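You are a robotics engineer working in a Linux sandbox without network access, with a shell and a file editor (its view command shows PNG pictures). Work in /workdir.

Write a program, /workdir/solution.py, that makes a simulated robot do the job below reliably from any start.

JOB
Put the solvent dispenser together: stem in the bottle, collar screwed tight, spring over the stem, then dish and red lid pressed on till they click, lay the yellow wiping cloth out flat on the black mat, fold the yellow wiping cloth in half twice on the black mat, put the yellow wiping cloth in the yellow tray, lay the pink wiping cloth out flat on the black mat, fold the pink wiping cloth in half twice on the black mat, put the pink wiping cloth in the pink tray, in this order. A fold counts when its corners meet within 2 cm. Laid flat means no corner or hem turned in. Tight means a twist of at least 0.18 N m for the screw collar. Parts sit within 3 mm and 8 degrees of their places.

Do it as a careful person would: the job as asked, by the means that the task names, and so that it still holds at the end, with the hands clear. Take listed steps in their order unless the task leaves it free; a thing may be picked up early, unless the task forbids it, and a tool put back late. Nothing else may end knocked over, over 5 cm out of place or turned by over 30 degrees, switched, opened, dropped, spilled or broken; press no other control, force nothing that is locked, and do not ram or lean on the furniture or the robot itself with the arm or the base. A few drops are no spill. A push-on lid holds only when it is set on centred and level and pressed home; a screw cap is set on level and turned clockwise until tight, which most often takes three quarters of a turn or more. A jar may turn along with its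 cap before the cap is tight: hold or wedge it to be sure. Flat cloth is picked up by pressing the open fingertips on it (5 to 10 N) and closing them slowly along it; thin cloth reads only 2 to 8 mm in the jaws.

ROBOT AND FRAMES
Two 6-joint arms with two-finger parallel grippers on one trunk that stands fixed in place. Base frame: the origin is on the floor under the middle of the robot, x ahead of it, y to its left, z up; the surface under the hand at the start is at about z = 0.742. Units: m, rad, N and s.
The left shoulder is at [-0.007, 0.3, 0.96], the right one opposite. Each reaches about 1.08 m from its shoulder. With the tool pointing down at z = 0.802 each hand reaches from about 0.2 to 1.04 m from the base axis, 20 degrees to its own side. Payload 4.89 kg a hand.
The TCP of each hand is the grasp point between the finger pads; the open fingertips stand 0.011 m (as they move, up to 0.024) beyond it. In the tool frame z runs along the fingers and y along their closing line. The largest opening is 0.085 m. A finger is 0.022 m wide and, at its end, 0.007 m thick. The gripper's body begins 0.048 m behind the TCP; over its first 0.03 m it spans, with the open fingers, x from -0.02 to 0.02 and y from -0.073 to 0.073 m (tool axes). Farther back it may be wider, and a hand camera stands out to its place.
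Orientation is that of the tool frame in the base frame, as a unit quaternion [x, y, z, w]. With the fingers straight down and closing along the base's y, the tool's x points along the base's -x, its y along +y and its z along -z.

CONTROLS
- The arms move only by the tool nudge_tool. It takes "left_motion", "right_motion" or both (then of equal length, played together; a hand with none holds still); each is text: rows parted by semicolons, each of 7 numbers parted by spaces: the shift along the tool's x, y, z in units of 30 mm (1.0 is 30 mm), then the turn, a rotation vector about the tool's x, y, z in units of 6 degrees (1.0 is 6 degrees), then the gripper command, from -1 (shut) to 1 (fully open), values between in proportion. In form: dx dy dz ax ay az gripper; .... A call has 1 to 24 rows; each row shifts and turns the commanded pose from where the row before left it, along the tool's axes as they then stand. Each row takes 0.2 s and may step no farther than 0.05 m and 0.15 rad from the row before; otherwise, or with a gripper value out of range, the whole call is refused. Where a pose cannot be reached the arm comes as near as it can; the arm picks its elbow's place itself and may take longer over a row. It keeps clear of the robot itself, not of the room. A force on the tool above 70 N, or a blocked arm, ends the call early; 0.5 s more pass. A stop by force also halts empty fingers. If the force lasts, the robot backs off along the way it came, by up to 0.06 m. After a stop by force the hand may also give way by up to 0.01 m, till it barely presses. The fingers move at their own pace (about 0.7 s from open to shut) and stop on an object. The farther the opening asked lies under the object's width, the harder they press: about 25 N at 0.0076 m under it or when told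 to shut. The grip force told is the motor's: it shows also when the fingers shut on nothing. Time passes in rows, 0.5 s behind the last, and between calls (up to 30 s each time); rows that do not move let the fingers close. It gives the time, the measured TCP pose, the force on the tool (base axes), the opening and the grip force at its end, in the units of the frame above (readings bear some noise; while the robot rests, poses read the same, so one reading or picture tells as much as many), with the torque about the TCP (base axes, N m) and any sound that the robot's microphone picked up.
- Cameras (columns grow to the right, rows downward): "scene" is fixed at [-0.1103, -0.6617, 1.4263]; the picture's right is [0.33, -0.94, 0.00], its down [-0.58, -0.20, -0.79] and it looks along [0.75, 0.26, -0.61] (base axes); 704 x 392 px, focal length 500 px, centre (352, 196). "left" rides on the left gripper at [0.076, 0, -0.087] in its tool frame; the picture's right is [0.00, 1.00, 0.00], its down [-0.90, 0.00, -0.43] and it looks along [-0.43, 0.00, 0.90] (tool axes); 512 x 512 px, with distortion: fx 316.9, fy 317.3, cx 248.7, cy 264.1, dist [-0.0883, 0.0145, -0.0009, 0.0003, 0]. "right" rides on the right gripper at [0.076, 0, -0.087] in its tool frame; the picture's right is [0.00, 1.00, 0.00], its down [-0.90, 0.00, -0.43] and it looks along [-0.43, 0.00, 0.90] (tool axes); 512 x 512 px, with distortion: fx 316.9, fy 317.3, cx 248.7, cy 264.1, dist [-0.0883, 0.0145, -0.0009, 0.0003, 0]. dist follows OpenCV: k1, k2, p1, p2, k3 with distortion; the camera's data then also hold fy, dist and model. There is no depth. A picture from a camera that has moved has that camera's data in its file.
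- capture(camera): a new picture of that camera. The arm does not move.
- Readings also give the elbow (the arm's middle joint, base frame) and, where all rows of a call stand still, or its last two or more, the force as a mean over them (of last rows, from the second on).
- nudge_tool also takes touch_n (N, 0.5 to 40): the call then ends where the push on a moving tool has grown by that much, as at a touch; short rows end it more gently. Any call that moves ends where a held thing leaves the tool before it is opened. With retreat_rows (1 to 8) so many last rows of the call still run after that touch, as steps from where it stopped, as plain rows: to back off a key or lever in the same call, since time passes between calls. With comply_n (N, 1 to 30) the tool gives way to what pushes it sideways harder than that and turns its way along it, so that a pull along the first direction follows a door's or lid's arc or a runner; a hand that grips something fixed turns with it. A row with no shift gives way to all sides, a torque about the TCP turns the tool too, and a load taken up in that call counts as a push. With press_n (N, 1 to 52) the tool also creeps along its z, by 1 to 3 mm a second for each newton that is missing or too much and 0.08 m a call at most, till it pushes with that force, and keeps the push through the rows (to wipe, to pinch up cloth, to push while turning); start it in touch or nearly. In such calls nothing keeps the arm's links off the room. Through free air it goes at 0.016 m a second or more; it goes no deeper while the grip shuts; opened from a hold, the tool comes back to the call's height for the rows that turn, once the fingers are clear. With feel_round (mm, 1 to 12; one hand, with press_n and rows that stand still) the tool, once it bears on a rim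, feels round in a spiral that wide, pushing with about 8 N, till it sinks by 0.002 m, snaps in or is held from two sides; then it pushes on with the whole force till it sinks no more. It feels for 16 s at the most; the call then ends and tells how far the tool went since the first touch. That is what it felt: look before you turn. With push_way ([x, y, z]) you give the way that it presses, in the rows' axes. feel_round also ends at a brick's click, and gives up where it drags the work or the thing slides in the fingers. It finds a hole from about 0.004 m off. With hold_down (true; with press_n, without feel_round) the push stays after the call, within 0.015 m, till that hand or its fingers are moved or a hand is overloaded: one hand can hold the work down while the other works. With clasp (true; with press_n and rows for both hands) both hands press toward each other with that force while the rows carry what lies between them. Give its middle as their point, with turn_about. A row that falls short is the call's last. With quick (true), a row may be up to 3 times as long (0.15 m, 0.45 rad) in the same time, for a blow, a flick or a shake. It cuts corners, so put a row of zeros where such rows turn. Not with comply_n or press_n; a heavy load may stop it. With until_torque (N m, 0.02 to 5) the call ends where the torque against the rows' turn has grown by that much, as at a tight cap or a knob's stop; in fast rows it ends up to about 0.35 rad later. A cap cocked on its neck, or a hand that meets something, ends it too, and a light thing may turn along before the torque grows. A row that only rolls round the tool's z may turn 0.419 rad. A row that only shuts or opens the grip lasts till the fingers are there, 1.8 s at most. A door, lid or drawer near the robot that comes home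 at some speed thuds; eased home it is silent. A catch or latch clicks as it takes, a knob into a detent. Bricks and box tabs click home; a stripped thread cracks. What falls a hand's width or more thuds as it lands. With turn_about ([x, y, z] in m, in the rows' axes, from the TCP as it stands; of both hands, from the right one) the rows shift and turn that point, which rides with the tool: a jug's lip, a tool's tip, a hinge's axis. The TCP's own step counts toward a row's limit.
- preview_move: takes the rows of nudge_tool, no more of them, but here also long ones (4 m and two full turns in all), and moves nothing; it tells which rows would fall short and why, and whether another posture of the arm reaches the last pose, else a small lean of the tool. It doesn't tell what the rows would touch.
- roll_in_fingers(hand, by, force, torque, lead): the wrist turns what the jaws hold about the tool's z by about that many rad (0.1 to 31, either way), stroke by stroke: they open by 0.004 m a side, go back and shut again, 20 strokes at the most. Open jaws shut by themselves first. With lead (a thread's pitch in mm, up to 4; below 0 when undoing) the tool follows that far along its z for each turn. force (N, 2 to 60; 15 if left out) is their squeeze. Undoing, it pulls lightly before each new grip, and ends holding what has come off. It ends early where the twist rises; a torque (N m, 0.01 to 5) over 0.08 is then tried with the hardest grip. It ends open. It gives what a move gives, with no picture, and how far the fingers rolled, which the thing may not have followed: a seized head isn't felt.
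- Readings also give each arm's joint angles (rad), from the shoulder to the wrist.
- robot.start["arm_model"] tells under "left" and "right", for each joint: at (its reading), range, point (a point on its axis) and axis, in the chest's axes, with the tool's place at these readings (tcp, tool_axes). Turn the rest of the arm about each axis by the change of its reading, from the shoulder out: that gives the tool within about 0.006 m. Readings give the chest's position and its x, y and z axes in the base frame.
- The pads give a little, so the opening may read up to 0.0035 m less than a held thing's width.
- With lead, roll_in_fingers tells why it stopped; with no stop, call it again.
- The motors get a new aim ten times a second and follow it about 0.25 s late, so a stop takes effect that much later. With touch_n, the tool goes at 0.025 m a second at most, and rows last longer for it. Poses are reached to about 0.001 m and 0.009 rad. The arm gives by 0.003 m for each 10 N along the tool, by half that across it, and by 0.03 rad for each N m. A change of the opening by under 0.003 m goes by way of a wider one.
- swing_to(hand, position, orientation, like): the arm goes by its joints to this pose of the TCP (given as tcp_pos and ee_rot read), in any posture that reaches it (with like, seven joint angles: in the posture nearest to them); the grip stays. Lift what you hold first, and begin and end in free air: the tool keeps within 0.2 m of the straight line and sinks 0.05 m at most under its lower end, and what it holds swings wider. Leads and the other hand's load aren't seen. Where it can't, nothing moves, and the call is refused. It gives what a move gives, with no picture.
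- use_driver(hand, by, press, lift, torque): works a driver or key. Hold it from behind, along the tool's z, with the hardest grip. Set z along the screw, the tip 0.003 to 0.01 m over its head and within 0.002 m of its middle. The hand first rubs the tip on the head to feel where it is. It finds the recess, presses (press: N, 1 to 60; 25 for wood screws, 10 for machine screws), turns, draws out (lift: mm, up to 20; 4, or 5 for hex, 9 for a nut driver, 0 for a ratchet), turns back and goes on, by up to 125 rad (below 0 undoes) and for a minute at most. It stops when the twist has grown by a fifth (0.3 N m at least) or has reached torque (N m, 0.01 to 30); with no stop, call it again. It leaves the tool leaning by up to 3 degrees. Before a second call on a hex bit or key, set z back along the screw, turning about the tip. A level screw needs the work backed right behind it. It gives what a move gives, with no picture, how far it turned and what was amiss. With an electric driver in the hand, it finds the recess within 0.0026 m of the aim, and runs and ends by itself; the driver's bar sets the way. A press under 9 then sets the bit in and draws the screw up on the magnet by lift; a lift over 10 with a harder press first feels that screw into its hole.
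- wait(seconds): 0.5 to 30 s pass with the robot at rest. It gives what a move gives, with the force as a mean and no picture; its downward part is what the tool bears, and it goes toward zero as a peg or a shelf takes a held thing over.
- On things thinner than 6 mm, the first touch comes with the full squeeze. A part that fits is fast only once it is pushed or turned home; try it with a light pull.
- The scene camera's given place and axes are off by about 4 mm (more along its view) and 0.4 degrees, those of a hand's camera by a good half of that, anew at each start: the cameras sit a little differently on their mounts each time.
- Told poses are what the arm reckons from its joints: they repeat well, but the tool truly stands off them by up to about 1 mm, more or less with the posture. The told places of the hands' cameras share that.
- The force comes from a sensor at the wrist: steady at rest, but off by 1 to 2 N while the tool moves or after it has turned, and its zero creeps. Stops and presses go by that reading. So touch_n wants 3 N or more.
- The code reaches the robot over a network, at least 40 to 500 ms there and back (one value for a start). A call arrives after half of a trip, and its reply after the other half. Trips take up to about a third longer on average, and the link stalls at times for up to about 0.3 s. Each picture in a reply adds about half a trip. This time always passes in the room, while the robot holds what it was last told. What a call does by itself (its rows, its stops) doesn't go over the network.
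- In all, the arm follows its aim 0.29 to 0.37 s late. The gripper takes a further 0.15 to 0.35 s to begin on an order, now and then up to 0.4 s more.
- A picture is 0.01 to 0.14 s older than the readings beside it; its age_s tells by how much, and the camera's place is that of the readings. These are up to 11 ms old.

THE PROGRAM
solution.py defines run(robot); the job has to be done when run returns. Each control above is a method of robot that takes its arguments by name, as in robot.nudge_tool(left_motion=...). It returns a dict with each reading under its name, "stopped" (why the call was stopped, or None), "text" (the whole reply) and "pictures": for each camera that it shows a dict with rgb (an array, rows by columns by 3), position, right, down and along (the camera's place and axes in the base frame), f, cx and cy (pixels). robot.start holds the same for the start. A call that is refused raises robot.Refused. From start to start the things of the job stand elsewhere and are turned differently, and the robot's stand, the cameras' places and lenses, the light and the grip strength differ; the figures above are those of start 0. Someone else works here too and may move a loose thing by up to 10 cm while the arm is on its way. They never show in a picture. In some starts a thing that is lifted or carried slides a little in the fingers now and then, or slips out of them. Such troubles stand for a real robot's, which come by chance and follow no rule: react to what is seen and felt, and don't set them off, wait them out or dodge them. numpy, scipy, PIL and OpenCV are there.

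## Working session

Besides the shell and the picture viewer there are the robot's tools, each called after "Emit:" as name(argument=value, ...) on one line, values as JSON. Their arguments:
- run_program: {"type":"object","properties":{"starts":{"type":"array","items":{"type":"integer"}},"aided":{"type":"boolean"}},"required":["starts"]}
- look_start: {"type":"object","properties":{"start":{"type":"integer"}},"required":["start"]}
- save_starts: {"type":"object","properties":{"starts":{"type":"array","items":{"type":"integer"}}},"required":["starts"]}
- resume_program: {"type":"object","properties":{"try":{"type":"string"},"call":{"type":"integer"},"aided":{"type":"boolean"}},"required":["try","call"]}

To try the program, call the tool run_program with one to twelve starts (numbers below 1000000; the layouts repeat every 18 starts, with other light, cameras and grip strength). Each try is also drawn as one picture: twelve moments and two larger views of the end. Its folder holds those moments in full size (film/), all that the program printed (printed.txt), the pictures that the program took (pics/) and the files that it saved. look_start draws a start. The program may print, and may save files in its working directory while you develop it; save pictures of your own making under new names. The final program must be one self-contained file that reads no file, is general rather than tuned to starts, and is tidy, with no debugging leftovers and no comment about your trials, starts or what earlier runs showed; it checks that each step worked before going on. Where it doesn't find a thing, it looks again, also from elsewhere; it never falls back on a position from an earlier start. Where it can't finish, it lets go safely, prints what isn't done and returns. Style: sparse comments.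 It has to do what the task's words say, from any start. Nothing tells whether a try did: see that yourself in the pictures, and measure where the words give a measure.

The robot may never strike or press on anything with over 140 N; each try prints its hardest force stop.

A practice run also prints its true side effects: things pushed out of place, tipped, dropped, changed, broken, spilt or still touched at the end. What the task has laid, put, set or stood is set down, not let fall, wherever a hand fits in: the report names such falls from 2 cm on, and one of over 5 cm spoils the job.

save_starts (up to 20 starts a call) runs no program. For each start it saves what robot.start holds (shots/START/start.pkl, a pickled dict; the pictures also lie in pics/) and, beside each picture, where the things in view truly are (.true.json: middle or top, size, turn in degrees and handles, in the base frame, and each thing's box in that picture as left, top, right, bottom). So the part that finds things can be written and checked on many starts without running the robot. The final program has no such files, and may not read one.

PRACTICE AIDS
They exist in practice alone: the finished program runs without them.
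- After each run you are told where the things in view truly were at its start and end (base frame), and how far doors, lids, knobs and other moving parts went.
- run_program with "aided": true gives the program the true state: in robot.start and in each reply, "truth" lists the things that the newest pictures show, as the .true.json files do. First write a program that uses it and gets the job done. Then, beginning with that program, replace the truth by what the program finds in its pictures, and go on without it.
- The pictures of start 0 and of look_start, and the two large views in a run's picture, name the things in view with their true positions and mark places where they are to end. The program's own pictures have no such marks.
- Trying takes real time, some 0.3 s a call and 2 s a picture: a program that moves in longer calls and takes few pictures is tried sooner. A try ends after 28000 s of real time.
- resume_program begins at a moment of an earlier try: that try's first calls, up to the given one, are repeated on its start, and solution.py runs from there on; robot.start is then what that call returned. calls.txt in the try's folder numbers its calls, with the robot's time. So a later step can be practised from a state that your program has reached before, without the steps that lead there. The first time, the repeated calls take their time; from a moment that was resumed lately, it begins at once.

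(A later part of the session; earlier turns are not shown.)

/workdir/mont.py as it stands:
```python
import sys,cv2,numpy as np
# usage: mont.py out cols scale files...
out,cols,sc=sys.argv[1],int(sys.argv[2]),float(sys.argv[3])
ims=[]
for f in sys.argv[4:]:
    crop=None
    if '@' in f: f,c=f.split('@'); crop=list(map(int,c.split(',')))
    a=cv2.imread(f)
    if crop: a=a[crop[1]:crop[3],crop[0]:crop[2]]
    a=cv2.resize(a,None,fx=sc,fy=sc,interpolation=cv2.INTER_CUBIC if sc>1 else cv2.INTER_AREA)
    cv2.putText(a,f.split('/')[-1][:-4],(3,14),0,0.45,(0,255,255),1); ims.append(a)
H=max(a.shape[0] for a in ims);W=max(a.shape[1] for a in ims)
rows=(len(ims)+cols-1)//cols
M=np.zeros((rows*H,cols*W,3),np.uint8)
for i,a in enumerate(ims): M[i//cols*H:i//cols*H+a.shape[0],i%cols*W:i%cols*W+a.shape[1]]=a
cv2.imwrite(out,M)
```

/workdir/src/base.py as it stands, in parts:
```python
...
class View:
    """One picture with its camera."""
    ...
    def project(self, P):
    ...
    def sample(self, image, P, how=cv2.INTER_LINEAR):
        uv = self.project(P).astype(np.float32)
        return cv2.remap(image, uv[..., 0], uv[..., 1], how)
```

Emit:
run_program(starts=[1,2,3,4,5,7,8,9,10,11,13,15], aided=true)

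```text
start 1: the program ran to its end; ended at 41 s after 22 calls; force stops 0; side effects: none; picture: runs/008_start1/film.png
truly, at the start (base frame, m): pump stem middle [0.771, -0.471, 0.751], turned 133.0 degrees; bronze spring middle [0.828, -0.275, 0.748], turned 158.0 degrees; screw collar middle [0.781, -0.147, 0.749], turned -117.0 degrees; steel dish middle [0.634, -0.402, 0.751], turned 28.0 degrees; red dust lid middle [0.896, -0.061, 0.748], turned 48.0 degrees; yellow wiping cloth middle [0.468, -0.056, 0.757], its own corners [[0.391, 0.037, 0.741], [0.408, -0.067, 0.741], [0.425, -0.113, 0.749], [0.597, -0.003, 0.741]], 33% lying open; black mat top [0.55, -0.335, 0.742], turned -90.0 degrees; yellow tray top [0.48, -0.623, 0.744], turned -98.0 degrees; pink wiping cloth middle [0.737, -0.014, 0.761], its own corners [[0.722, -0.013, 0.741], [0.788, -0.104, 0.754], [0.719, -0.009, 0.775], [0.736, 0.104, 0.741]], 28% lying open; pink tray top [0.699, -0.633, 0.744], turned -89.0 degrees; brass thumb nut middle [0.557, 0.167, 0.748], turned -90.0 degrees; brass thumb nut middle [0.495, 0.167, 0.748], turned -90.0 degrees; mist hood middle [0.557, 0.228, 0.765], turned -90.0 degrees; blue battery cell middle [0.7, 0.164, 0.753], turned -90.0 degrees; mist hood middle [0.495, 0.228, 0.765], turned -90.0 degrees; red link plug middle [0.62, 0.23, 0.752], turned -90.0 degrees
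truly, at the end (base frame, m): pump stem middle [0.771, -0.471, 0.751], turned 133.0 degrees; bronze spring middle [0.828, -0.275, 0.748], turned 158.0 degrees; screw collar middle [0.781, -0.147, 0.749], turned -117.0 degrees; steel dish middle [0.634, -0.402, 0.751], turned 28.0 degrees; red dust lid middle [0.896, -0.061, 0.748], turned 48.0 degrees; yellow wiping cloth middle [0.468, -0.056, 0.757], its own corners [[0.391, 0.037, 0.741], [0.408, -0.067, 0.741], [0.425, -0.113, 0.749], [0.597, -0.003, 0.741]], 33% lying open; black mat top [0.55, -0.335, 0.742], turned -90.0 degrees; yellow tray top [0.48, -0.623, 0.744], turned -98.0 degrees; pink wiping cloth middle [0.737, -0.014, 0.761], its own corners [[0.722, -0.013, 0.741], [0.788, -0.104, 0.754], [0.719, -0.009, 0.775], [0.736, 0.104, 0.741]], 28% lying open; pink tray top [0.699, -0.633, 0.744], turned -89.0 degrees; dispenser bottle middle [0.79, -0.335, 0.786], turned -90.0 degrees; mist hood middle [0.495, 0.228, 0.765], turned -90.0 degrees; mist hood middle [0.495, 0.29, 0.765], turned -90.0 degrees; brass thumb nut middle [0.495, 0.167, 0.748], turned -90.0 degrees; mist hood middle [0.557, 0.228, 0.765], turned -90.0 degrees; mist hood middle [0.557, 0.29, 0.765], turned -90.0 degrees

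start 2: the program ran to its end; ended at 31 s after 22 calls; force stops 0; side effects: none; picture: runs/008_start2/film.png
truly, at the start (base frame, m): pump stem middle [0.82, -0.18, 0.751], turned -104.0 degrees; bronze spring middle [0.658, -0.367, 0.75], turned 87.0 degrees; screw collar middle [0.647, -0.287, 0.751], turned -83.0 degrees; steel dish middle [0.778, -0.498, 0.749], turned 168.0 degrees; red dust lid middle [0.89, -0.427, 0.748], turned -4.0 degrees; yellow wiping cloth middle [0.486, -0.091, 0.756], its own corners [[0.442, -0.006, 0.741], [0.424, -0.119, 0.741], [0.435, -0.161, 0.756], [0.616, -0.046, 0.741]], 34% lying open; black mat top [0.55, -0.385, 0.742], turned -90.0 degrees; yellow tray top [0.481, -0.678, 0.744], turned -96.0 degrees; pink wiping cloth middle [0.736, -0.08, 0.76], its own corners [[0.754, -0.104, 0.742], [0.727, -0.187, 0.764], [0.694, -0.107, 0.791], [0.793, 0.014, 0.741]], 27% lying open; pink tray top [0.729, -0.672, 0.744], turned -83.0 degrees; yellow tray middle [0.481, -0.678, 0.755], turned -96.0 degrees; brass thumb nut middle [0.495, 0.117, 0.748], turned -90.0 degrees; mist hood middle [0.495, 0.178, 0.765], turned -90.0 degrees; brass thumb nut middle [0.557, 0.117, 0.748], turned -90.0 degrees; mist hood middle [0.557, 0.178, 0.765], turned -90.0 degrees; mist hood middle [0.495, 0.24, 0.765], turned -90.0 degrees
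truly, at the end (base frame, m): pump stem middle [0.82, -0.18, 0.751], turned -104.0 degrees; bronze spring middle [0.658, -0.367, 0.75], turned 87.0 degrees; screw collar middle [0.647, -0.287, 0.751], turned -83.0 degrees; steel dish middle [0.778, -0.498, 0.749], turned 168.0 degrees; red dust lid middle [0.89, -0.427, 0.748], turned -4.0 degrees; yellow wiping cloth middle [0.486, -0.091, 0.756], its own corners [[0.442, -0.006, 0.741], [0.424, -0.119, 0.741], [0.435, -0.161, 0.756], [0.616, -0.046, 0.741]], 34% lying open; black mat top [0.55, -0.385, 0.742], turned -90.0 degrees; yellow tray top [0.481, -0.678, 0.744], turned -96.0 degrees; pink wiping cloth middle [0.736, -0.08, 0.76], its own corners [[0.754, -0.104, 0.742], [0.727, -0.187, 0.764], [0.694, -0.107, 0.791], [0.793, 0.014, 0.741]], 27% lying open; pink tray top [0.729, -0.672, 0.744], turned -83.0 degrees; dispenser bottle middle [0.79, -0.385, 0.786], turned -90.0 degrees; mist hood middle [0.495, 0.24, 0.765], turned -90.0 degrees; mist hood middle [0.495, 0.178, 0.765], turned -90.0 degrees; pink tray middle [0.729, -0.672, 0.755], turned -83.0 degrees; mist hood middle [0.557, 0.24, 0.765], turned -90.0 degrees; mist hood middle [0.557, 0.178, 0.765], turned -90.0 degrees

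start 3: the program ran to its end; ended at 32 s after 22 calls; force stops 0; side effects: none; picture: runs/008_start3/film.png
truly, at the start (base frame, m): pump stem middle [0.771, -0.502, 0.752], turned 81.0 degrees; bronze spring middle [0.71, -0.506, 0.75], turned 70.0 degrees; screw collar middle [0.655, -0.493, 0.751], turned 49.0 degrees; steel dish middle [0.646, -0.382, 0.751], turned 22.0 degrees; red dust lid middle [0.771, -0.255, 0.748], turned 107.0 degrees; yellow wiping cloth middle [0.489, -0.129, 0.756], its own corners [[0.428, -0.043, 0.741], [0.426, -0.151, 0.741], [0.443, -0.199, 0.743], [0.617, -0.082, 0.741]], 34% lying open; black mat top [0.55, -0.435, 0.742], turned -90.0 degrees; yellow tray top [0.476, -0.723, 0.744], turned -96.0 degrees; pink wiping cloth middle [0.786, -0.132, 0.759], its own corners [[0.776, -0.133, 0.741], [0.78, -0.226, 0.767], [0.746, -0.143, 0.788], [0.847, -0.064, 0.741]], 29% lying open; pink tray top [0.702, -0.721, 0.744], turned -93.0 degrees; yellow tray middle [0.476, -0.723, 0.755], turned -96.0 degrees; mist hood middle [0.495, 0.128, 0.765], turned -90.0 degrees; brass thumb nut middle [0.495, 0.067, 0.748], turned -90.0 degrees; mist hood middle [0.557, 0.128, 0.765], turned -90.0 degrees; brass thumb nut middle [0.557, 0.067, 0.748], turned -90.0 degrees; mist hood middle [0.495, 0.19, 0.765], turned -90.0 degrees
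truly, at the end (base frame, m): pump stem middle [0.771, -0.502, 0.752], turned 81.0 degrees; bronze spring middle [0.71, -0.506, 0.75], turned 70.0 degrees; screw collar middle [0.655, -0.493, 0.751], turned 49.0 degrees; steel dish middle [0.646, -0.382, 0.751], turned 22.0 degrees; red dust lid middle [0.771, -0.255, 0.748], turned 107.0 degrees; yellow wiping cloth middle [0.489, -0.129, 0.756], its own corners [[0.428, -0.043, 0.741], [0.426, -0.151, 0.741], [0.443, -0.199, 0.743], [0.617, -0.082, 0.741]], 34% lying open; black mat top [0.55, -0.435, 0.742], turned -90.0 degrees; yellow tray top [0.476, -0.723, 0.744], turned -96.0 degrees; pink wiping cloth middle [0.786, -0.132, 0.759], its own corners [[0.776, -0.133, 0.741], [0.78, -0.226, 0.767], [0.746, -0.143, 0.788], [0.847, -0.064, 0.741]], 29% lying open; pink tray top [0.702, -0.721, 0.744], turned -93.0 degrees; dispenser bottle middle [0.79, -0.435, 0.786], turned -90.0 degrees; mist hood middle [0.495, 0.19, 0.765], turned -90.0 degrees; mist hood middle [0.495, 0.128, 0.765], turned -90.0 degrees; pink tray middle [0.702, -0.721, 0.755], turned -93.0 degrees; mist hood middle [0.557, 0.19, 0.765], turned -90.0 degrees; mist hood middle [0.557, 0.128, 0.765], turned -90.0 degrees

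start 4: the program ran to its end; ended at 37 s after 22 calls; force stops 0; side effects: none; picture: runs/008_start4/film.png
truly, at the start (base frame, m): pump stem middle [0.768, -0.37, 0.754], turned -179.0 degrees; bronze spring middle [0.719, -0.361, 0.75], turned 130.0 degrees; screw collar middle [0.637, -0.442, 0.751], turned -100.0 degrees; steel dish middle [0.887, -0.528, 0.749], turned 13.0 degrees; red dust lid middle [0.823, -0.197, 0.748], turned 14.0 degrees; yellow wiping cloth middle [0.468, -0.192, 0.756], its own corners [[0.394, -0.116, 0.741], [0.417, -0.226, 0.741], [0.43, -0.264, 0.757], [0.573, -0.108, 0.741]], 33% lying open; black mat top [0.55, -0.485, 0.742], turned -90.0 degrees; yellow tray top [0.485, -0.78, 0.744], turned -88.0 degrees; pink wiping cloth middle [0.743, -0.138, 0.76], its own corners [[0.732, -0.13, 0.741], [0.76, -0.225, 0.777], [0.708, -0.154, 0.793], [0.781, -0.042, 0.741]], 27% lying open; pink tray top [0.742, -0.774, 0.744], turned -82.0 degrees; mist hood middle [0.495, 0.078, 0.765], turned -90.0 degrees; brass thumb nut middle [0.495, 0.017, 0.748], turned -90.0 degrees; mist hood middle [0.557, 0.078, 0.765], turned -90.0 degrees; brass thumb nut middle [0.557, 0.017, 0.748], turned -90.0 degrees; yellow tray middle [0.485, -0.78, 0.755], turned -88.0 degrees; mist hood middle [0.495, 0.14, 0.765], turned -90.0 degrees
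truly, at the end (base frame, m): pump stem middle [0.768, -0.37, 0.754], turned -179.0 degrees; bronze spring middle [0.719, -0.361, 0.75], turned 130.0 degrees; screw collar middle [0.637, -0.442, 0.751], turned -100.0 degrees; steel dish middle [0.887, -0.528, 0.749], turned 13.0 degrees; red dust lid middle [0.823, -0.197, 0.748], turned 14.0 degrees; yellow wiping cloth middle [0.468, -0.192, 0.756], its own corners [[0.394, -0.116, 0.741], [0.417, -0.226, 0.741], [0.43, -0.264, 0.757], [0.573, -0.108, 0.741]], 33% lying open; black mat top [0.55, -0.485, 0.742], turned -90.0 degrees; yellow tray top [0.485, -0.78, 0.744], turned -88.0 degrees; pink wiping cloth middle [0.743, -0.138, 0.76], its own corners [[0.732, -0.13, 0.741], [0.76, -0.225, 0.777], [0.708, -0.154, 0.793], [0.781, -0.042, 0.741]], 27% lying open; pink tray top [0.742, -0.774, 0.744], turned -82.0 degrees; dispenser bottle middle [0.79, -0.485, 0.786], turned -90.0 degrees; mist hood middle [0.495, 0.14, 0.765], turned -90.0 degrees; pink tray middle [0.742, -0.774, 0.755], turned -82.0 degrees; mist hood middle [0.495, 0.078, 0.765], turned -90.0 degrees; mist hood middle [0.557, 0.14, 0.765], turned -90.0 degrees; mist hood middle [0.557, 0.078, 0.765], turned -90.0 degrees

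start 5: the program ran to its end; ended at 39 s after 22 calls; force stops 0; side effects: none; picture: runs/008_start5/film.png
truly, at the start (base frame, m): pump stem middle [0.905, -0.317, 0.751], turned 11.0 degrees; bronze spring middle [1.008, -0.358, 0.748], turned -126.0 degrees; screw collar middle [0.597, -0.391, 0.751], turned 171.0 degrees; steel dish middle [0.951, -0.497, 0.749], turned -122.0 degrees; red dust lid middle [0.87, -0.131, 0.748], turned 137.0 degrees; yellow wiping cloth middle [0.563, -0.063, 0.756], its own corners [[0.515, 0.022, 0.746], [0.502, -0.079, 0.741], [0.51, -0.123, 0.749], [0.693, -0.013, 0.741]], 34% lying open; black mat top [0.6, -0.335, 0.742], turned -90.0 degrees; yellow tray top [0.525, -0.622, 0.744], turned -96.0 degrees; pink wiping cloth middle [0.842, -0.015, 0.757], its own corners [[0.829, -0.017, 0.741], [0.853, -0.114, 0.756], [0.887, -0.075, 0.749], [0.899, 0.071, 0.741]], 35% lying open; pink tray top [0.754, -0.616, 0.744], turned -91.0 degrees; yellow tray middle [0.525, -0.622, 0.755], turned -96.0 degrees; pink tray middle [0.754, -0.616, 0.755], turned -91.0 degrees; dispenser bottle middle [0.84, -0.335, 0.786], turned -90.0 degrees; brass thumb nut middle [0.545, 0.167, 0.748], turned -90.0 degrees; mist hood middle [0.545, 0.228, 0.765], turned -90.0 degrees; brass thumb nut middle [0.607, 0.167, 0.748], turned -90.0 degrees
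truly, at the end (base frame, m): pump stem middle [0.905, -0.317, 0.751], turned 11.0 degrees; bronze spring middle [1.008, -0.358, 0.748], turned -126.0 degrees; screw collar middle [0.597, -0.391, 0.751], turned 171.0 degrees; steel dish middle [0.951, -0.497, 0.749], turned -122.0 degrees; red dust lid middle [0.87, -0.131, 0.748], turned 137.0 degrees; yellow wiping cloth middle [0.563, -0.063, 0.756], its own corners [[0.515, 0.022, 0.746], [0.502, -0.079, 0.741], [0.51, -0.123, 0.749], [0.693, -0.013, 0.741]], 34% lying open; black mat top [0.6, -0.335, 0.742], turned -90.0 degrees; yellow tray top [0.525, -0.622, 0.744], turned -96.0 degrees; pink wiping cloth middle [0.842, -0.015, 0.757], its own corners [[0.829, -0.017, 0.741], [0.853, -0.114, 0.756], [0.887, -0.075, 0.749], [0.899, 0.071, 0.741]], 35% lying open; pink tray top [0.754, -0.616, 0.744], turned -91.0 degrees; dispenser bottle middle [0.84, -0.335, 0.786], turned -90.0 degrees; pink tray middle [0.754, -0.616, 0.755], turned -91.0 degrees; mist hood middle [0.545, 0.228, 0.765], turned -90.0 degrees; mist hood middle [0.545, 0.29, 0.765], turned -90.0 degrees; brass thumb nut middle [0.545, 0.167, 0.748], turned -90.0 degrees; mist hood middle [0.607, 0.228, 0.765], turned -90.0 degrees

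start 7: the program ran to its end; ended at 29 s after 22 calls; force stops 0; side effects: none; picture: runs/008_start7/film.png
truly, at the start (base frame, m): pump stem middle [0.819, -0.176, 0.751], turned -89.0 degrees; bronze spring middle [0.937, -0.271, 0.748], turned -88.0 degrees; screw collar middle [0.836, -0.568, 0.749], turned -179.0 degrees; steel dish middle [0.587, -0.328, 0.751], turned -18.0 degrees; red dust lid middle [0.935, -0.39, 0.748], turned 40.0 degrees; yellow wiping cloth middle [0.448, -0.085, 0.755], its own corners [[0.398, 0.0, 0.742], [0.382, -0.102, 0.741], [0.391, -0.149, 0.75], [0.576, -0.036, 0.741]], 34% lying open; black mat top [0.55, -0.385, 0.742], turned -90.0 degrees; yellow tray top [0.466, -0.68, 0.744], turned -90.0 degrees; pink wiping cloth middle [0.708, -0.101, 0.761], its own corners [[0.684, -0.092, 0.741], [0.714, -0.183, 0.764], [0.733, -0.14, 0.775], [0.756, 0.001, 0.741]], 27% lying open; pink tray top [0.697, -0.685, 0.744], turned -86.0 degrees; yellow tray middle [0.466, -0.68, 0.755], turned -90.0 degrees; mist hood middle [0.495, 0.178, 0.765], turned -90.0 degrees; brass thumb nut middle [0.495, 0.117, 0.748], turned -90.0 degrees; mist hood middle [0.557, 0.178, 0.765], turned -90.0 degrees; brass thumb nut middle [0.557, 0.117, 0.748], turned -90.0 degrees; mist hood middle [0.495, 0.24, 0.765], turned -90.0 degrees
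truly, at the end (base frame, m): pump stem middle [0.819, -0.176, 0.751], turned -89.0 degrees; bronze spring middle [0.937, -0.271, 0.748], turned -88.0 degrees; screw collar middle [0.836, -0.568, 0.749], turned -179.0 degrees; steel dish middle [0.587, -0.328, 0.751], turned -18.0 degrees; red dust lid middle [0.935, -0.39, 0.748], turned 40.0 degrees; yellow wiping cloth middle [0.448, -0.085, 0.755], its own corners [[0.398, 0.0, 0.742], [0.382, -0.102, 0.741], [0.391, -0.149, 0.75], [0.576, -0.036, 0.741]], 34% lying open; black mat top [0.55, -0.385, 0.742], turned -90.0 degrees; yellow tray top [0.466, -0.68, 0.744], turned -90.0 degrees; pink wiping cloth middle [0.708, -0.101, 0.761], its own corners [[0.684, -0.092, 0.741], [0.714, -0.183, 0.764], [0.733, -0.14, 0.775], [0.756, 0.001, 0.741]], 27% lying open; pink tray top [0.697, -0.685, 0.744], turned -86.0 degrees; dispenser bottle middle [0.79, -0.385, 0.786], turned -90.0 degrees; mist hood middle [0.495, 0.24, 0.765], turned -90.0 degrees; mist hood middle [0.495, 0.178, 0.765], turned -90.0 degrees; mist hood middle [0.557, 0.24, 0.765], turned -90.0 degrees; pink tray middle [0.697, -0.685, 0.755], turned -86.0 degrees; mist hood middle [0.557, 0.178, 0.765], turned -90.0 degrees

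start 8: the program ran to its end; ended at 35 s after 22 calls; force stops 0; side effects: none; picture: runs/008_start8/film.png
truly, at the start (base frame, m): pump stem middle [0.902, -0.174, 0.751], turned -162.0 degrees; bronze spring middle [0.681, -0.325, 0.75], turned -69.0 degrees; screw collar middle [0.7, -0.475, 0.751], turned 87.0 degrees; steel dish middle [0.664, -0.397, 0.751], turned 22.0 degrees; red dust lid middle [0.99, -0.41, 0.748], turned 31.0 degrees; yellow wiping cloth middle [0.563, -0.063, 0.756], its own corners [[0.515, 0.022, 0.746], [0.502, -0.079, 0.741], [0.51, -0.123, 0.749], [0.693, -0.013, 0.741]], 34% lying open; black mat top [0.6, -0.335, 0.742], turned -90.0 degrees; yellow tray top [0.53, -0.643, 0.744], turned -90.0 degrees; pink wiping cloth middle [0.793, -0.013, 0.762], its own corners [[0.778, -0.011, 0.741], [0.822, -0.096, 0.767], [0.77, -0.019, 0.795], [0.824, 0.082, 0.741]], 24% lying open; pink tray top [0.776, -0.631, 0.744], turned -94.0 degrees; brass thumb nut middle [0.545, 0.167, 0.748], turned -90.0 degrees; brass thumb nut middle [0.607, 0.167, 0.748], turned -90.0 degrees; mist hood middle [0.545, 0.228, 0.765], turned -90.0 degrees; mist hood middle [0.607, 0.228, 0.765], turned -90.0 degrees; red link plug middle [0.67, 0.23, 0.752], turned -90.0 degrees; blue battery cell middle [0.75, 0.164, 0.753], turned -90.0 degrees
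truly, at the end (base frame, m): pump stem middle [0.902, -0.174, 0.751], turned -162.0 degrees; bronze spring middle [0.681, -0.325, 0.75], turned -69.0 degrees; screw collar middle [0.7, -0.475, 0.751], turned 87.0 degrees; steel dish middle [0.664, -0.397, 0.751], turned 22.0 degrees; red dust lid middle [0.99, -0.41, 0.748], turned 31.0 degrees; yellow wiping cloth middle [0.563, -0.063, 0.756], its own corners [[0.515, 0.022, 0.746], [0.502, -0.079, 0.741], [0.51, -0.123, 0.749], [0.693, -0.013, 0.741]], 34% lying open; black mat top [0.6, -0.335, 0.742], turned -90.0 degrees; yellow tray top [0.53, -0.643, 0.744], turned -90.0 degrees; pink wiping cloth middle [0.793, -0.013, 0.762], its own corners [[0.778, -0.011, 0.741], [0.822, -0.096, 0.767], [0.77, -0.019, 0.795], [0.824, 0.082, 0.741]], 24% lying open; dispenser bottle middle [0.84, -0.335, 0.786], turned -90.0 degrees; mist hood middle [0.545, 0.228, 0.765], turned -90.0 degrees; mist hood middle [0.545, 0.29, 0.765], turned -90.0 degrees; pink tray middle [0.776, -0.631, 0.755], turned -94.0 degrees; brass thumb nut middle [0.545, 0.167, 0.748], turned -90.0 degrees; mist hood middle [0.607, 0.228, 0.765], turned -90.0 degrees; mist hood middle [0.607, 0.29, 0.765], turned -90.0 degrees

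start 9: the program ran to its end; ended at 36 s after 22 calls; force stops 0; side effects: none; picture: runs/008_start9/film.png
truly, at the start (base frame, m): pump stem middle [0.755, -0.258, 0.752], turned -43.0 degrees; bronze spring middle [0.899, -0.166, 0.748], turned -139.0 degrees; screw collar middle [0.897, -0.518, 0.749], turned 4.0 degrees; steel dish middle [0.959, -0.31, 0.749], turned -174.0 degrees; red dust lid middle [0.711, -0.496, 0.75], turned 67.0 degrees; yellow wiping cloth middle [0.502, -0.092, 0.757], its own corners [[0.443, -0.008, 0.741], [0.44, -0.117, 0.741], [0.451, -0.162, 0.741], [0.629, -0.039, 0.741]], 33% lying open; black mat top [0.6, -0.385, 0.742], turned -90.0 degrees; yellow tray top [0.529, -0.673, 0.744], turned -88.0 degrees; pink wiping cloth middle [0.78, -0.055, 0.76], its own corners [[0.782, -0.056, 0.741], [0.773, -0.139, 0.761], [0.761, -0.094, 0.81], [0.81, 0.056, 0.741]], 28% lying open; pink tray top [0.751, -0.675, 0.744], turned -82.0 degrees; brass thumb nut middle [0.545, 0.117, 0.748], turned -90.0 degrees; brass thumb nut middle [0.607, 0.117, 0.748], turned -90.0 degrees; mist hood middle [0.545, 0.178, 0.765], turned -90.0 degrees; mist hood middle [0.607, 0.178, 0.765], turned -90.0 degrees; yellow tray middle [0.529, -0.673, 0.755], turned -88.0 degrees; red link plug middle [0.67, 0.18, 0.752], turned -90.0 degrees
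truly, at the end (base frame, m): pump stem middle [0.755, -0.258, 0.752], turned -43.0 degrees; bronze spring middle [0.899, -0.166, 0.748], turned -139.0 degrees; screw collar middle [0.897, -0.518, 0.749], turned 4.0 degrees; steel dish middle [0.959, -0.31, 0.749], turned -174.0 degrees; red dust lid middle [0.711, -0.496, 0.75], turned 67.0 degrees; yellow wiping cloth middle [0.502, -0.092, 0.757], its own corners [[0.443, -0.008, 0.741], [0.44, -0.117, 0.741], [0.451, -0.162, 0.741], [0.629, -0.039, 0.741]], 33% lying open; black mat top [0.6, -0.385, 0.742], turned -90.0 degrees; yellow tray top [0.529, -0.673, 0.744], turned -88.0 degrees; pink wiping cloth middle [0.78, -0.055, 0.76], its own corners [[0.782, -0.056, 0.741], [0.773, -0.139, 0.761], [0.761, -0.094, 0.81], [0.81, 0.056, 0.741]], 28% lying open; dispenser bottle middle [0.84, -0.385, 0.786], turned -90.0 degrees; mist hood middle [0.545, 0.24, 0.765], turned -90.0 degrees; pink tray middle [0.751, -0.675, 0.755], turned -82.0 degrees; mist hood middle [0.545, 0.178, 0.765], turned -90.0 degrees; mist hood middle [0.607, 0.24, 0.765], turned -90.0 degrees; brass thumb nut middle [0.545, 0.117, 0.748], turned -90.0 degrees; mist hood middle [0.607, 0.178, 0.765], turned -90.0 degrees

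start 10: the program ran to its end; ended at 26 s after 22 calls; force stops 0; side effects: none; picture: runs/008_start10/film.png
truly, at the start (base frame, m): pump stem middle [0.966, -0.237, 0.751], turned -5.0 degrees; bronze spring middle [0.997, -0.451, 0.748], turned -10.0 degrees; screw collar middle [0.945, -0.2, 0.749], turned 54.0 degrees; steel dish middle [0.884, -0.457, 0.749], turned -89.0 degrees; red dust lid middle [0.708, -0.404, 0.75], turned 123.0 degrees; yellow wiping cloth middle [0.512, -0.038, 0.755], its own corners [[0.474, 0.043, 0.746], [0.449, -0.056, 0.741], [0.458, -0.102, 0.746], [0.631, -0.005, 0.741]], 32% lying open; black mat top [0.6, -0.335, 0.742], turned -90.0 degrees; yellow tray top [0.535, -0.625, 0.744], turned -90.0 degrees; pink wiping cloth middle [0.814, 0.007, 0.757], its own corners [[0.823, -0.005, 0.741], [0.803, -0.102, 0.759], [0.785, 0.02, 0.788], [0.859, 0.104, 0.741]], 30% lying open; pink tray top [0.765, -0.632, 0.744], turned -90.0 degrees; brass thumb nut middle [0.545, 0.167, 0.748], turned -90.0 degrees; brass thumb nut middle [0.607, 0.167, 0.748], turned -90.0 degrees; mist hood middle [0.545, 0.228, 0.765], turned -90.0 degrees; mist hood middle [0.607, 0.228, 0.765], turned -90.0 degrees; yellow tray middle [0.535, -0.625, 0.755], turned -90.0 degrees; red link plug middle [0.67, 0.23, 0.752], turned -90.0 degrees
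truly, at the end (base frame, m): pump stem middle [0.966, -0.237, 0.751], turned -5.0 degrees; bronze spring middle [0.997, -0.451, 0.748], turned -10.0 degrees; screw collar middle [0.945, -0.2, 0.749], turned 54.0 degrees; steel dish middle [0.884, -0.457, 0.749], turned -89.0 degrees; red dust lid middle [0.708, -0.404, 0.75], turned 123.0 degrees; yellow wiping cloth middle [0.512, -0.038, 0.755], its own corners [[0.474, 0.043, 0.746], [0.449, -0.056, 0.741], [0.458, -0.102, 0.746], [0.631, -0.005, 0.741]], 32% lying open; black mat top [0.6, -0.335, 0.742], turned -90.0 degrees; yellow tray top [0.535, -0.625, 0.744], turned -90.0 degrees; pink wiping cloth middle [0.814, 0.007, 0.757], its own corners [[0.823, -0.005, 0.741], [0.803, -0.102, 0.759], [0.785, 0.02, 0.788], [0.859, 0.104, 0.741]], 30% lying open; pink tray top [0.765, -0.632, 0.744], turned -90.0 degrees; dispenser bottle middle [0.84, -0.335, 0.786], turned -90.0 degrees; mist hood middle [0.545, 0.228, 0.765], turned -90.0 degrees; mist hood middle [0.545, 0.29, 0.765], turned -90.0 degrees; pink tray middle [0.765, -0.632, 0.755], turned -90.0 degrees; brass thumb nut middle [0.545, 0.167, 0.748], turned -90.0 degrees; mist hood middle [0.607, 0.228, 0.765], turned -90.0 degrees

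start 11: the program ran to its end; ended at 31 s after 22 calls; force stops 0; side effects: none; picture: runs/008_start11/film.png
truly, at the start (base frame, m): pump stem middle [0.758, -0.508, 0.753], turned -168.0 degrees; bronze spring middle [0.851, -0.278, 0.748], turned 150.0 degrees; screw collar middle [0.928, -0.56, 0.749], turned 165.0 degrees; steel dish middle [0.947, -0.248, 0.749], turned -103.0 degrees; red dust lid middle [0.977, -0.449, 0.748], turned 175.0 degrees; yellow wiping cloth middle [0.564, -0.16, 0.755], its own corners [[0.463, -0.084, 0.741], [0.506, -0.182, 0.741], [0.521, -0.227, 0.751], [0.687, -0.096, 0.741]], 34% lying open; black mat top [0.65, -0.435, 0.742], turned -90.0 degrees; yellow tray top [0.571, -0.727, 0.744], turned -92.0 degrees; pink wiping cloth middle [0.832, -0.161, 0.757], its own corners [[0.818, -0.157, 0.741], [0.846, -0.251, 0.779], [0.805, -0.128, 0.757], [0.862, -0.065, 0.741]], 27% lying open; pink tray top [0.851, -0.736, 0.744], turned -89.0 degrees; brass thumb nut middle [0.595, 0.067, 0.748], turned -90.0 degrees; mist hood middle [0.595, 0.128, 0.765], turned -90.0 degrees; brass thumb nut middle [0.657, 0.067, 0.748], turned -90.0 degrees; mist hood middle [0.657, 0.128, 0.765], turned -90.0 degrees; yellow tray middle [0.571, -0.727, 0.755], turned -92.0 degrees; mist hood middle [0.595, 0.19, 0.765], turned -90.0 degrees
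truly, at the end (base frame, m): pump stem middle [0.758, -0.508, 0.753], turned -168.0 degrees; bronze spring middle [0.851, -0.278, 0.748], turned 150.0 degrees; screw collar middle [0.928, -0.56, 0.749], turned 165.0 degrees; steel dish middle [0.947, -0.248, 0.749], turned -103.0 degrees; red dust lid middle [0.977, -0.449, 0.748], turned 175.0 degrees; yellow wiping cloth middle [0.564, -0.16, 0.755], its own corners [[0.463, -0.084, 0.741], [0.506, -0.182, 0.741], [0.521, -0.227, 0.751], [0.687, -0.096, 0.741]], 34% lying open; black mat top [0.65, -0.435, 0.742], turned -90.0 degrees; yellow tray top [0.571, -0.727, 0.744], turned -92.0 degrees; pink wiping cloth middle [0.832, -0.161, 0.757], its own corners [[0.818, -0.157, 0.741], [0.846, -0.251, 0.779], [0.805, -0.128, 0.757], [0.862, -0.065, 0.741]], 27% lying open; dispenser bottle middle [0.89, -0.435, 0.786], turned -90.0 degrees; pink tray middle [0.851, -0.736, 0.755], turned -89.0 degrees; mist hood middle [0.595, 0.19, 0.765], turned -90.0 degrees; mist hood middle [0.595, 0.128, 0.765], turned -90.0 degrees; mist hood middle [0.657, 0.19, 0.765], turned -90.0 degrees; brass thumb nut middle [0.595, 0.067, 0.748], turned -90.0 degrees; mist hood middle [0.657, 0.128, 0.765], turned -90.0 degrees

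start 13: the program ran to its end; ended at 31 s after 22 calls; force stops 0; side effects: none; picture: runs/008_start13/film.png
truly, at the start (base frame, m): pump stem middle [0.886, -0.233, 0.751], turned 169.0 degrees; bronze spring middle [0.777, -0.287, 0.748], turned -23.0 degrees; screw collar middle [0.829, -0.593, 0.749], turned -56.0 degrees; steel dish middle [0.874, -0.338, 0.749], turned 174.0 degrees; red dust lid middle [0.926, -0.456, 0.748], turned 153.0 degrees; yellow wiping cloth middle [0.513, -0.213, 0.756], its own corners [[0.465, -0.128, 0.746], [0.452, -0.229, 0.741], [0.46, -0.273, 0.749], [0.643, -0.163, 0.741]], 34% lying open; black mat top [0.55, -0.485, 0.742], turned -90.0 degrees; yellow tray top [0.485, -0.771, 0.744], turned -93.0 degrees; pink wiping cloth middle [0.765, -0.183, 0.762], its own corners [[0.783, -0.186, 0.746], [0.797, -0.268, 0.764], [0.741, -0.188, 0.799], [0.791, -0.073, 0.741]], 27% lying open; pink tray top [0.731, -0.778, 0.744], turned -83.0 degrees; mist hood middle [0.557, 0.078, 0.765], turned -90.0 degrees; brass thumb nut middle [0.557, 0.017, 0.748], turned -90.0 degrees; mist hood middle [0.495, 0.078, 0.765], turned -90.0 degrees; brass thumb nut middle [0.495, 0.017, 0.748], turned -90.0 degrees; red link plug middle [0.62, 0.08, 0.752], turned -90.0 degrees; mist hood middle [0.557, 0.14, 0.765], turned -90.0 degrees
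truly, at the end (base frame, m): pump stem middle [0.886, -0.233, 0.751], turned 169.0 degrees; bronze spring middle [0.777, -0.287, 0.748], turned -23.0 degrees; screw collar middle [0.829, -0.593, 0.749], turned -56.0 degrees; steel dish middle [0.874, -0.338, 0.749], turned 174.0 degrees; red dust lid middle [0.926, -0.456, 0.748], turned 153.0 degrees; yellow wiping cloth middle [0.513, -0.213, 0.756], its own corners [[0.465, -0.128, 0.746], [0.452, -0.229, 0.741], [0.46, -0.273, 0.749], [0.643, -0.163, 0.741]], 34% lying open; black mat top [0.55, -0.485, 0.742], turned -90.0 degrees; yellow tray top [0.485, -0.771, 0.744], turned -93.0 degrees; pink wiping cloth middle [0.765, -0.183, 0.762], its own corners [[0.783, -0.186, 0.746], [0.797, -0.268, 0.764], [0.741, -0.188, 0.799], [0.791, -0.073, 0.741]], 27% lying open; pink tray top [0.731, -0.778, 0.744], turned -83.0 degrees; dispenser bottle middle [0.79, -0.485, 0.786], turned -90.0 degrees; mist hood middle [0.495, 0.14, 0.765], turned -90.0 degrees; pink tray middle [0.731, -0.778, 0.755], turned -83.0 degrees; mist hood middle [0.495, 0.078, 0.765], turned -90.0 degrees; mist hood middle [0.557, 0.14, 0.765], turned -90.0 degrees; mist hood middle [0.557, 0.078, 0.765], turned -90.0 degrees

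start 15: the program ran to its end; ended at 29 s after 22 calls; force stops 0; side effects: none; picture: runs/008_start15/film.png
truly, at the start (base frame, m): pump stem middle [0.95, -0.528, 0.751], turned 20.0 degrees; bronze spring middle [0.947, -0.264, 0.748], turned 61.0 degrees; screw collar middle [0.701, -0.339, 0.751], turned -132.0 degrees; steel dish middle [0.968, -0.389, 0.749], turned 108.0 degrees; red dust lid middle [0.938, -0.144, 0.748], turned 168.0 degrees; yellow wiping cloth middle [0.583, -0.073, 0.759], its own corners [[0.542, 0.02, 0.743], [0.521, -0.089, 0.741], [0.52, -0.124, 0.744], [0.708, -0.033, 0.741]], 31% lying open; black mat top [0.65, -0.385, 0.742], turned -90.0 degrees; yellow tray top [0.585, -0.675, 0.744], turned -90.0 degrees; pink wiping cloth middle [0.84, -0.13, 0.76], its own corners [[0.828, -0.137, 0.741], [0.888, -0.223, 0.754], [0.812, -0.147, 0.797], [0.873, -0.043, 0.741]], 26% lying open; pink tray top [0.8, -0.675, 0.744], turned -90.0 degrees; mist hood middle [0.595, 0.178, 0.765], turned -90.0 degrees; brass thumb nut middle [0.595, 0.117, 0.748], turned -90.0 degrees; mist hood middle [0.657, 0.178, 0.765], turned -90.0 degrees; brass thumb nut middle [0.657, 0.117, 0.748], turned -90.0 degrees; mist hood middle [0.595, 0.24, 0.765], turned -90.0 degrees; mist hood middle [0.657, 0.24, 0.765], turned -90.0 degrees
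truly, at the end (base frame, m): pump stem middle [0.95, -0.528, 0.751], turned 20.0 degrees; bronze spring middle [0.947, -0.264, 0.748], turned 61.0 degrees; screw collar middle [0.701, -0.339, 0.751], turned -132.0 degrees; steel dish middle [0.968, -0.389, 0.749], turned 108.0 degrees; red dust lid middle [0.938, -0.144, 0.748], turned 168.0 degrees; yellow wiping cloth middle [0.583, -0.073, 0.759], its own corners [[0.542, 0.02, 0.743], [0.521, -0.089, 0.741], [0.52, -0.124, 0.744], [0.708, -0.033, 0.741]], 31% lying open; black mat top [0.65, -0.385, 0.742], turned -90.0 degrees; yellow tray top [0.585, -0.675, 0.744], turned -90.0 degrees; pink wiping cloth middle [0.84, -0.13, 0.76], its own corners [[0.828, -0.137, 0.741], [0.888, -0.223, 0.754], [0.812, -0.147, 0.797], [0.873, -0.043, 0.741]], 26% lying open; dispenser bottle middle [0.89, -0.385, 0.786], turned -90.0 degrees; pink tray middle [0.8, -0.675, 0.755], turned -90.0 degrees; mist hood middle [0.595, 0.24, 0.765], turned -90.0 degrees; mist hood middle [0.595, 0.178, 0.765], turned -90.0 degrees; brass thumb nut middle [0.595, 0.117, 0.748], turned -90.0 degrees; mist hood middle [0.657, 0.24, 0.765], turned -90.0 degrees; mist hood middle [0.657, 0.178, 0.765], turned -90.0 degrees
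```

```bash
cd /workdir && python3 mont.py tmp/a.png 4 0.95 runs/008_start1/s*.png runs/008_start15/s02*.png
```

```text
(no output)
```

View /workdir/tmp/a.png

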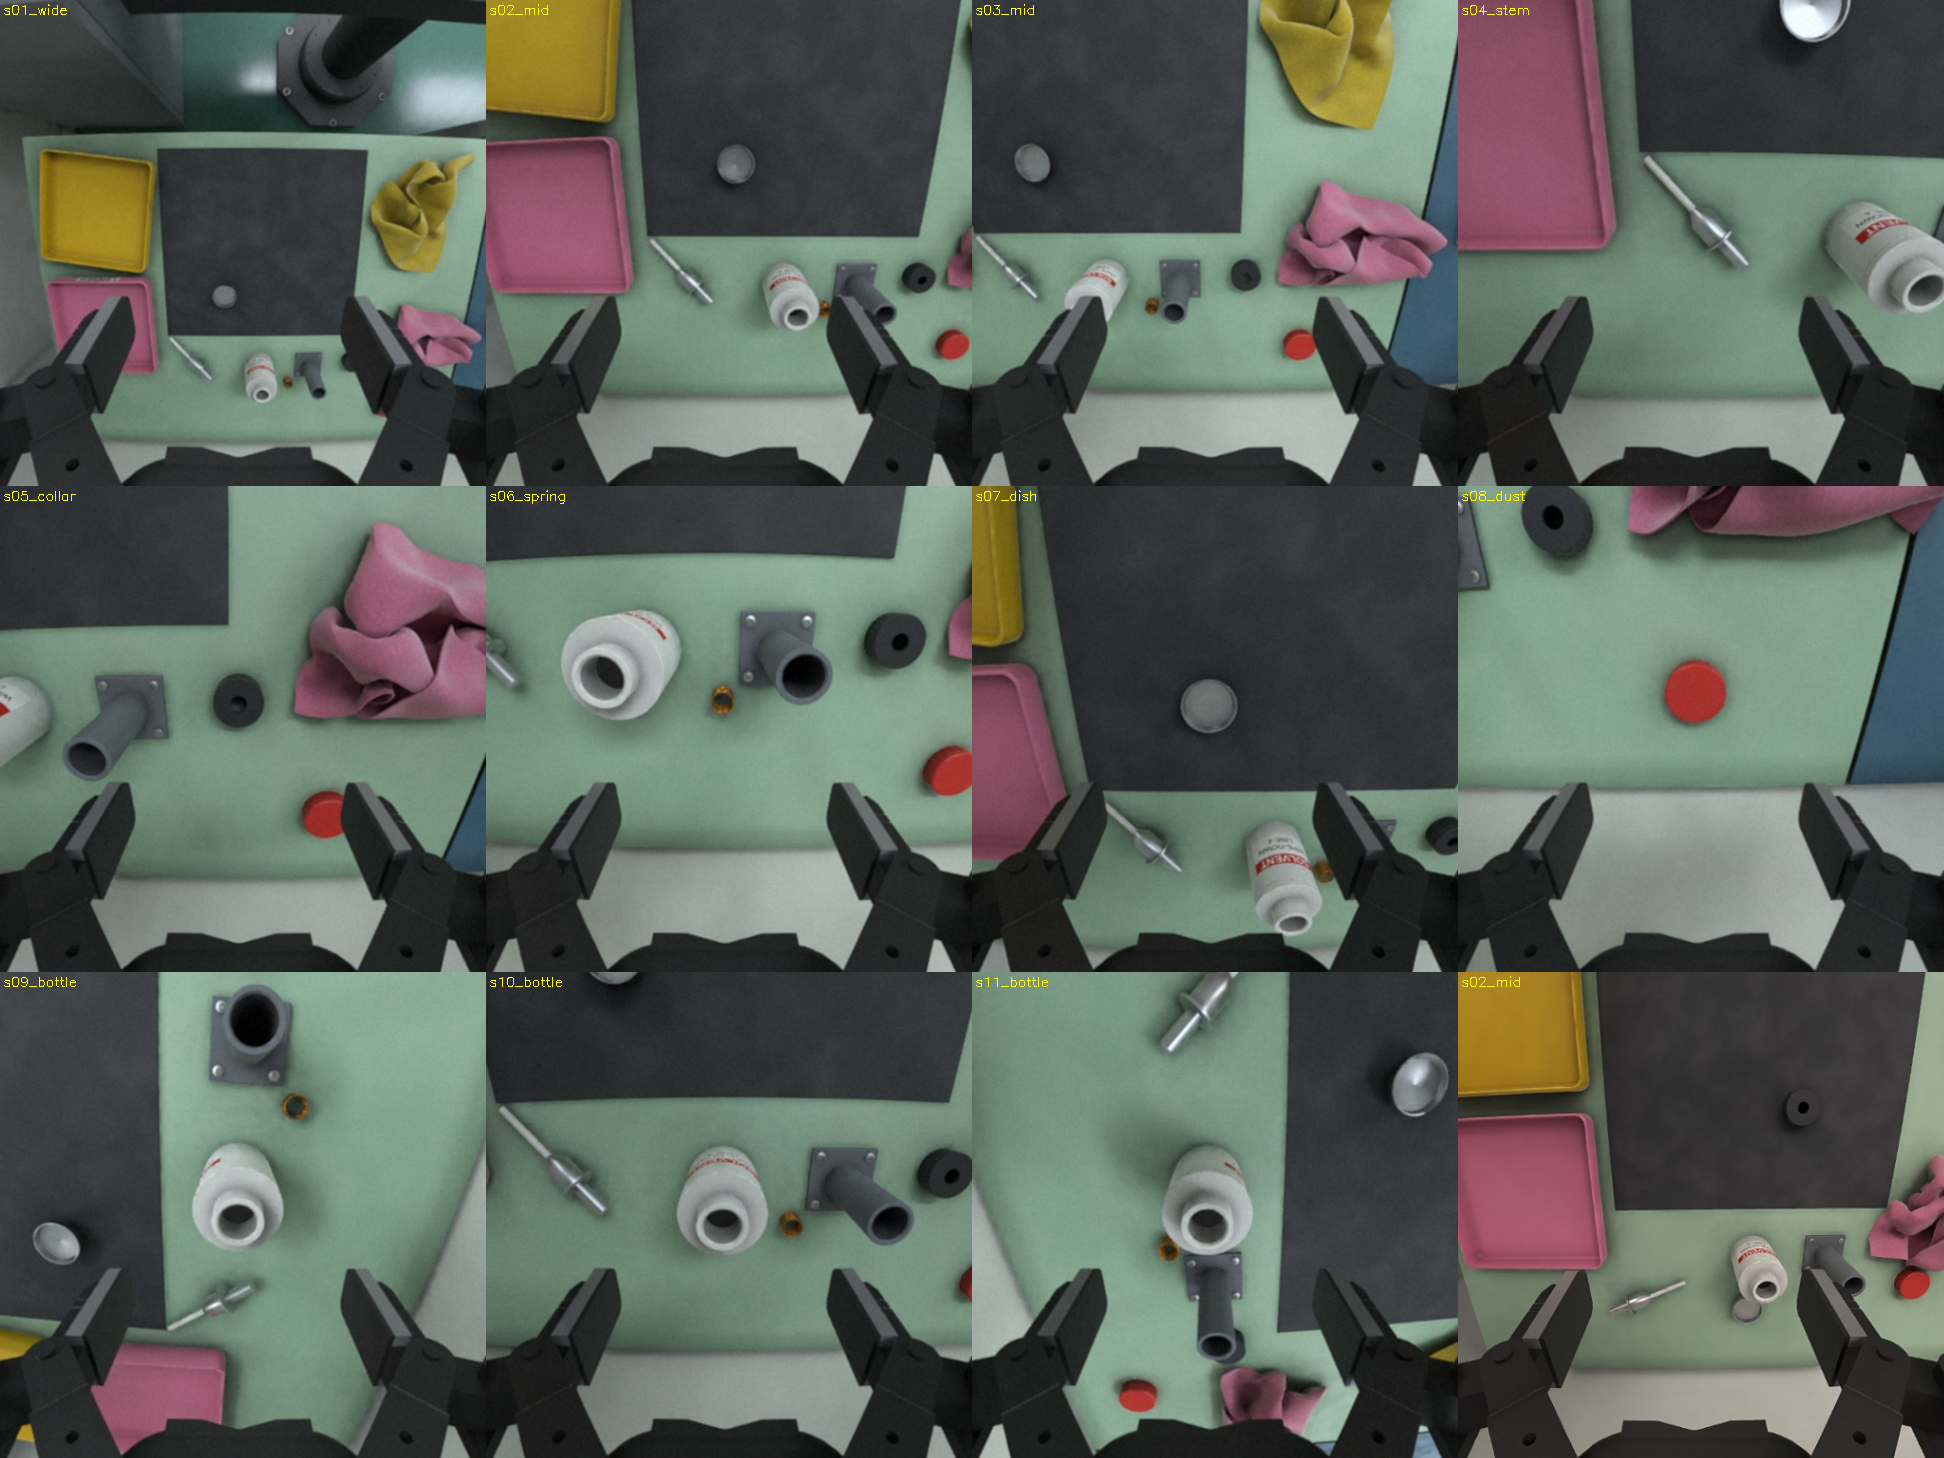

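```bash
cd /workdir
cat > off.py <<'E'
import json,glob,sys,cv2,numpy as np
def src(*parts):
    ns={}
    exec("\n".join(open(f'/workdir/src/{p}.py').read() for p in parts),ns); return ns
def load(f):
    d=json.load(open(f[:-4]+'.json')); d['rgb']=cv2.imread(f)[:,:,::-1].copy(); return d
def tr(d,name):
    for t in d.get('truth',[]):
        if t['name']==name: return t
def sheet(ims,cols,out='/workdir/tmp/a.png',sc=1):
    H=max(a.shape[0] for a in ims);W=max(a.shape[1] for a in ims)
    M=np.zeros(((len(ims)+cols-1)//cols*H,cols*W,3),np.uint8)
    for i,a in enumerate(ims):
        if a.ndim==2: a=np.dstack([a]*3)
        M[i//cols*H:i//cols*H+a.shape[0],i%cols*W:i%cols*W+a.shape[1]]=a
    if sc!=1: M=cv2.resize(M,None,fx=sc,fy=sc,interpolation=cv2.INTER_AREA if sc<1 else cv2.INTER_CUBIC)
    cv2.imwrite(out,M[:,:,::-1])
E
python3 - <<'E'
import sys; sys.path.insert(0,'/workdir')
from off import *
globals().update(src('base'))
ims=[]
for R in sorted(glob.glob('runs/008_*')):
    d=load(R+'/s01_wide.png'); v=View(d); m=np.array(tr(d,'black mat')['top'])
    def col(p,r=.01):
        g=np.linspace(-r,r,9); P=np.array(p)+np.stack(np.meshgrid(g,g,[0]),-1)[:,:,0]
        return np.median(v.sample(v.rgb,P).reshape(-1,3),0).astype(int).tolist()
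    print(R[9:],'mat',col(m-[.08,0,0],.05),'tab',col(m+[-.1,.195,0],.004),'ytray',col(tr(d,'yellow tray')['top']),'f',d['f'],d['cx'],d['cy'])
    for f,n in (('s04_stem','pump stem'),('s05_collar','screw collar'),('s06_spring','bronze spring'),('s07_dish','steel dish')):
        d=load(R+'/'+f+'.png'); v=View(d); t=tr(d,n)
        u=v.project(np.array(t['centre'])).astype(int); k=100 if 'stem' in n else 50
        ims.append(cv2.resize(v.rgb[u[1]-k:u[1]+k,u[0]-k:u[0]+k],(200,200),interpolation=cv2.INTER_CUBIC))
sheet(ims,8)
E
```

```text
start1 mat [52, 56, 58] tab [118, 146, 125] ytray [161, 137, 34] f 316.9 248.7 264.1
start10 mat [55, 55, 58] tab [147, 171, 148] ytray [175, 141, 34] f 316.9 248.7 264.1
start11 mat [50, 51, 55] tab [115, 135, 115] ytray [162, 134, 30] f 316.9 248.7 264.1
start13 mat [66, 68, 70] tab [163, 195, 167] ytray [216, 179, 43] f 316.9 248.7 264.1
start15 mat [56, 54, 55] tab [148, 168, 140] ytray [180, 140, 29] f 316.9 248.7 264.1
start2 mat [52, 54, 57] tab [123, 149, 126] ytray [166, 136, 29] f 316.9 248.7 264.1
start3 mat [51, 51, 55] tab [135, 158, 140] ytray [165, 133, 33] f 316.9 248.7 264.1
start4 mat [37, 38, 40] tab [107, 128, 110] ytray [136, 111, 22] f 316.9 248.7 264.1
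start5 mat [53, 55, 61] tab [139, 167, 151] ytray [168, 140, 33] f 316.9 248.7 264.1
start7 mat [53, 54, 54] tab [136, 161, 135] ytray [160, 130, 30] f 316.9 248.7 264.1
start8 mat [53, 53, 54] tab [137, 159, 135] ytray [167, 133, 29] f 316.9 248.7 264.1
start9 mat [58, 60, 61] tab [148, 180, 150] ytray [181, 151, 31] f 316.9 248.7 264.1
```

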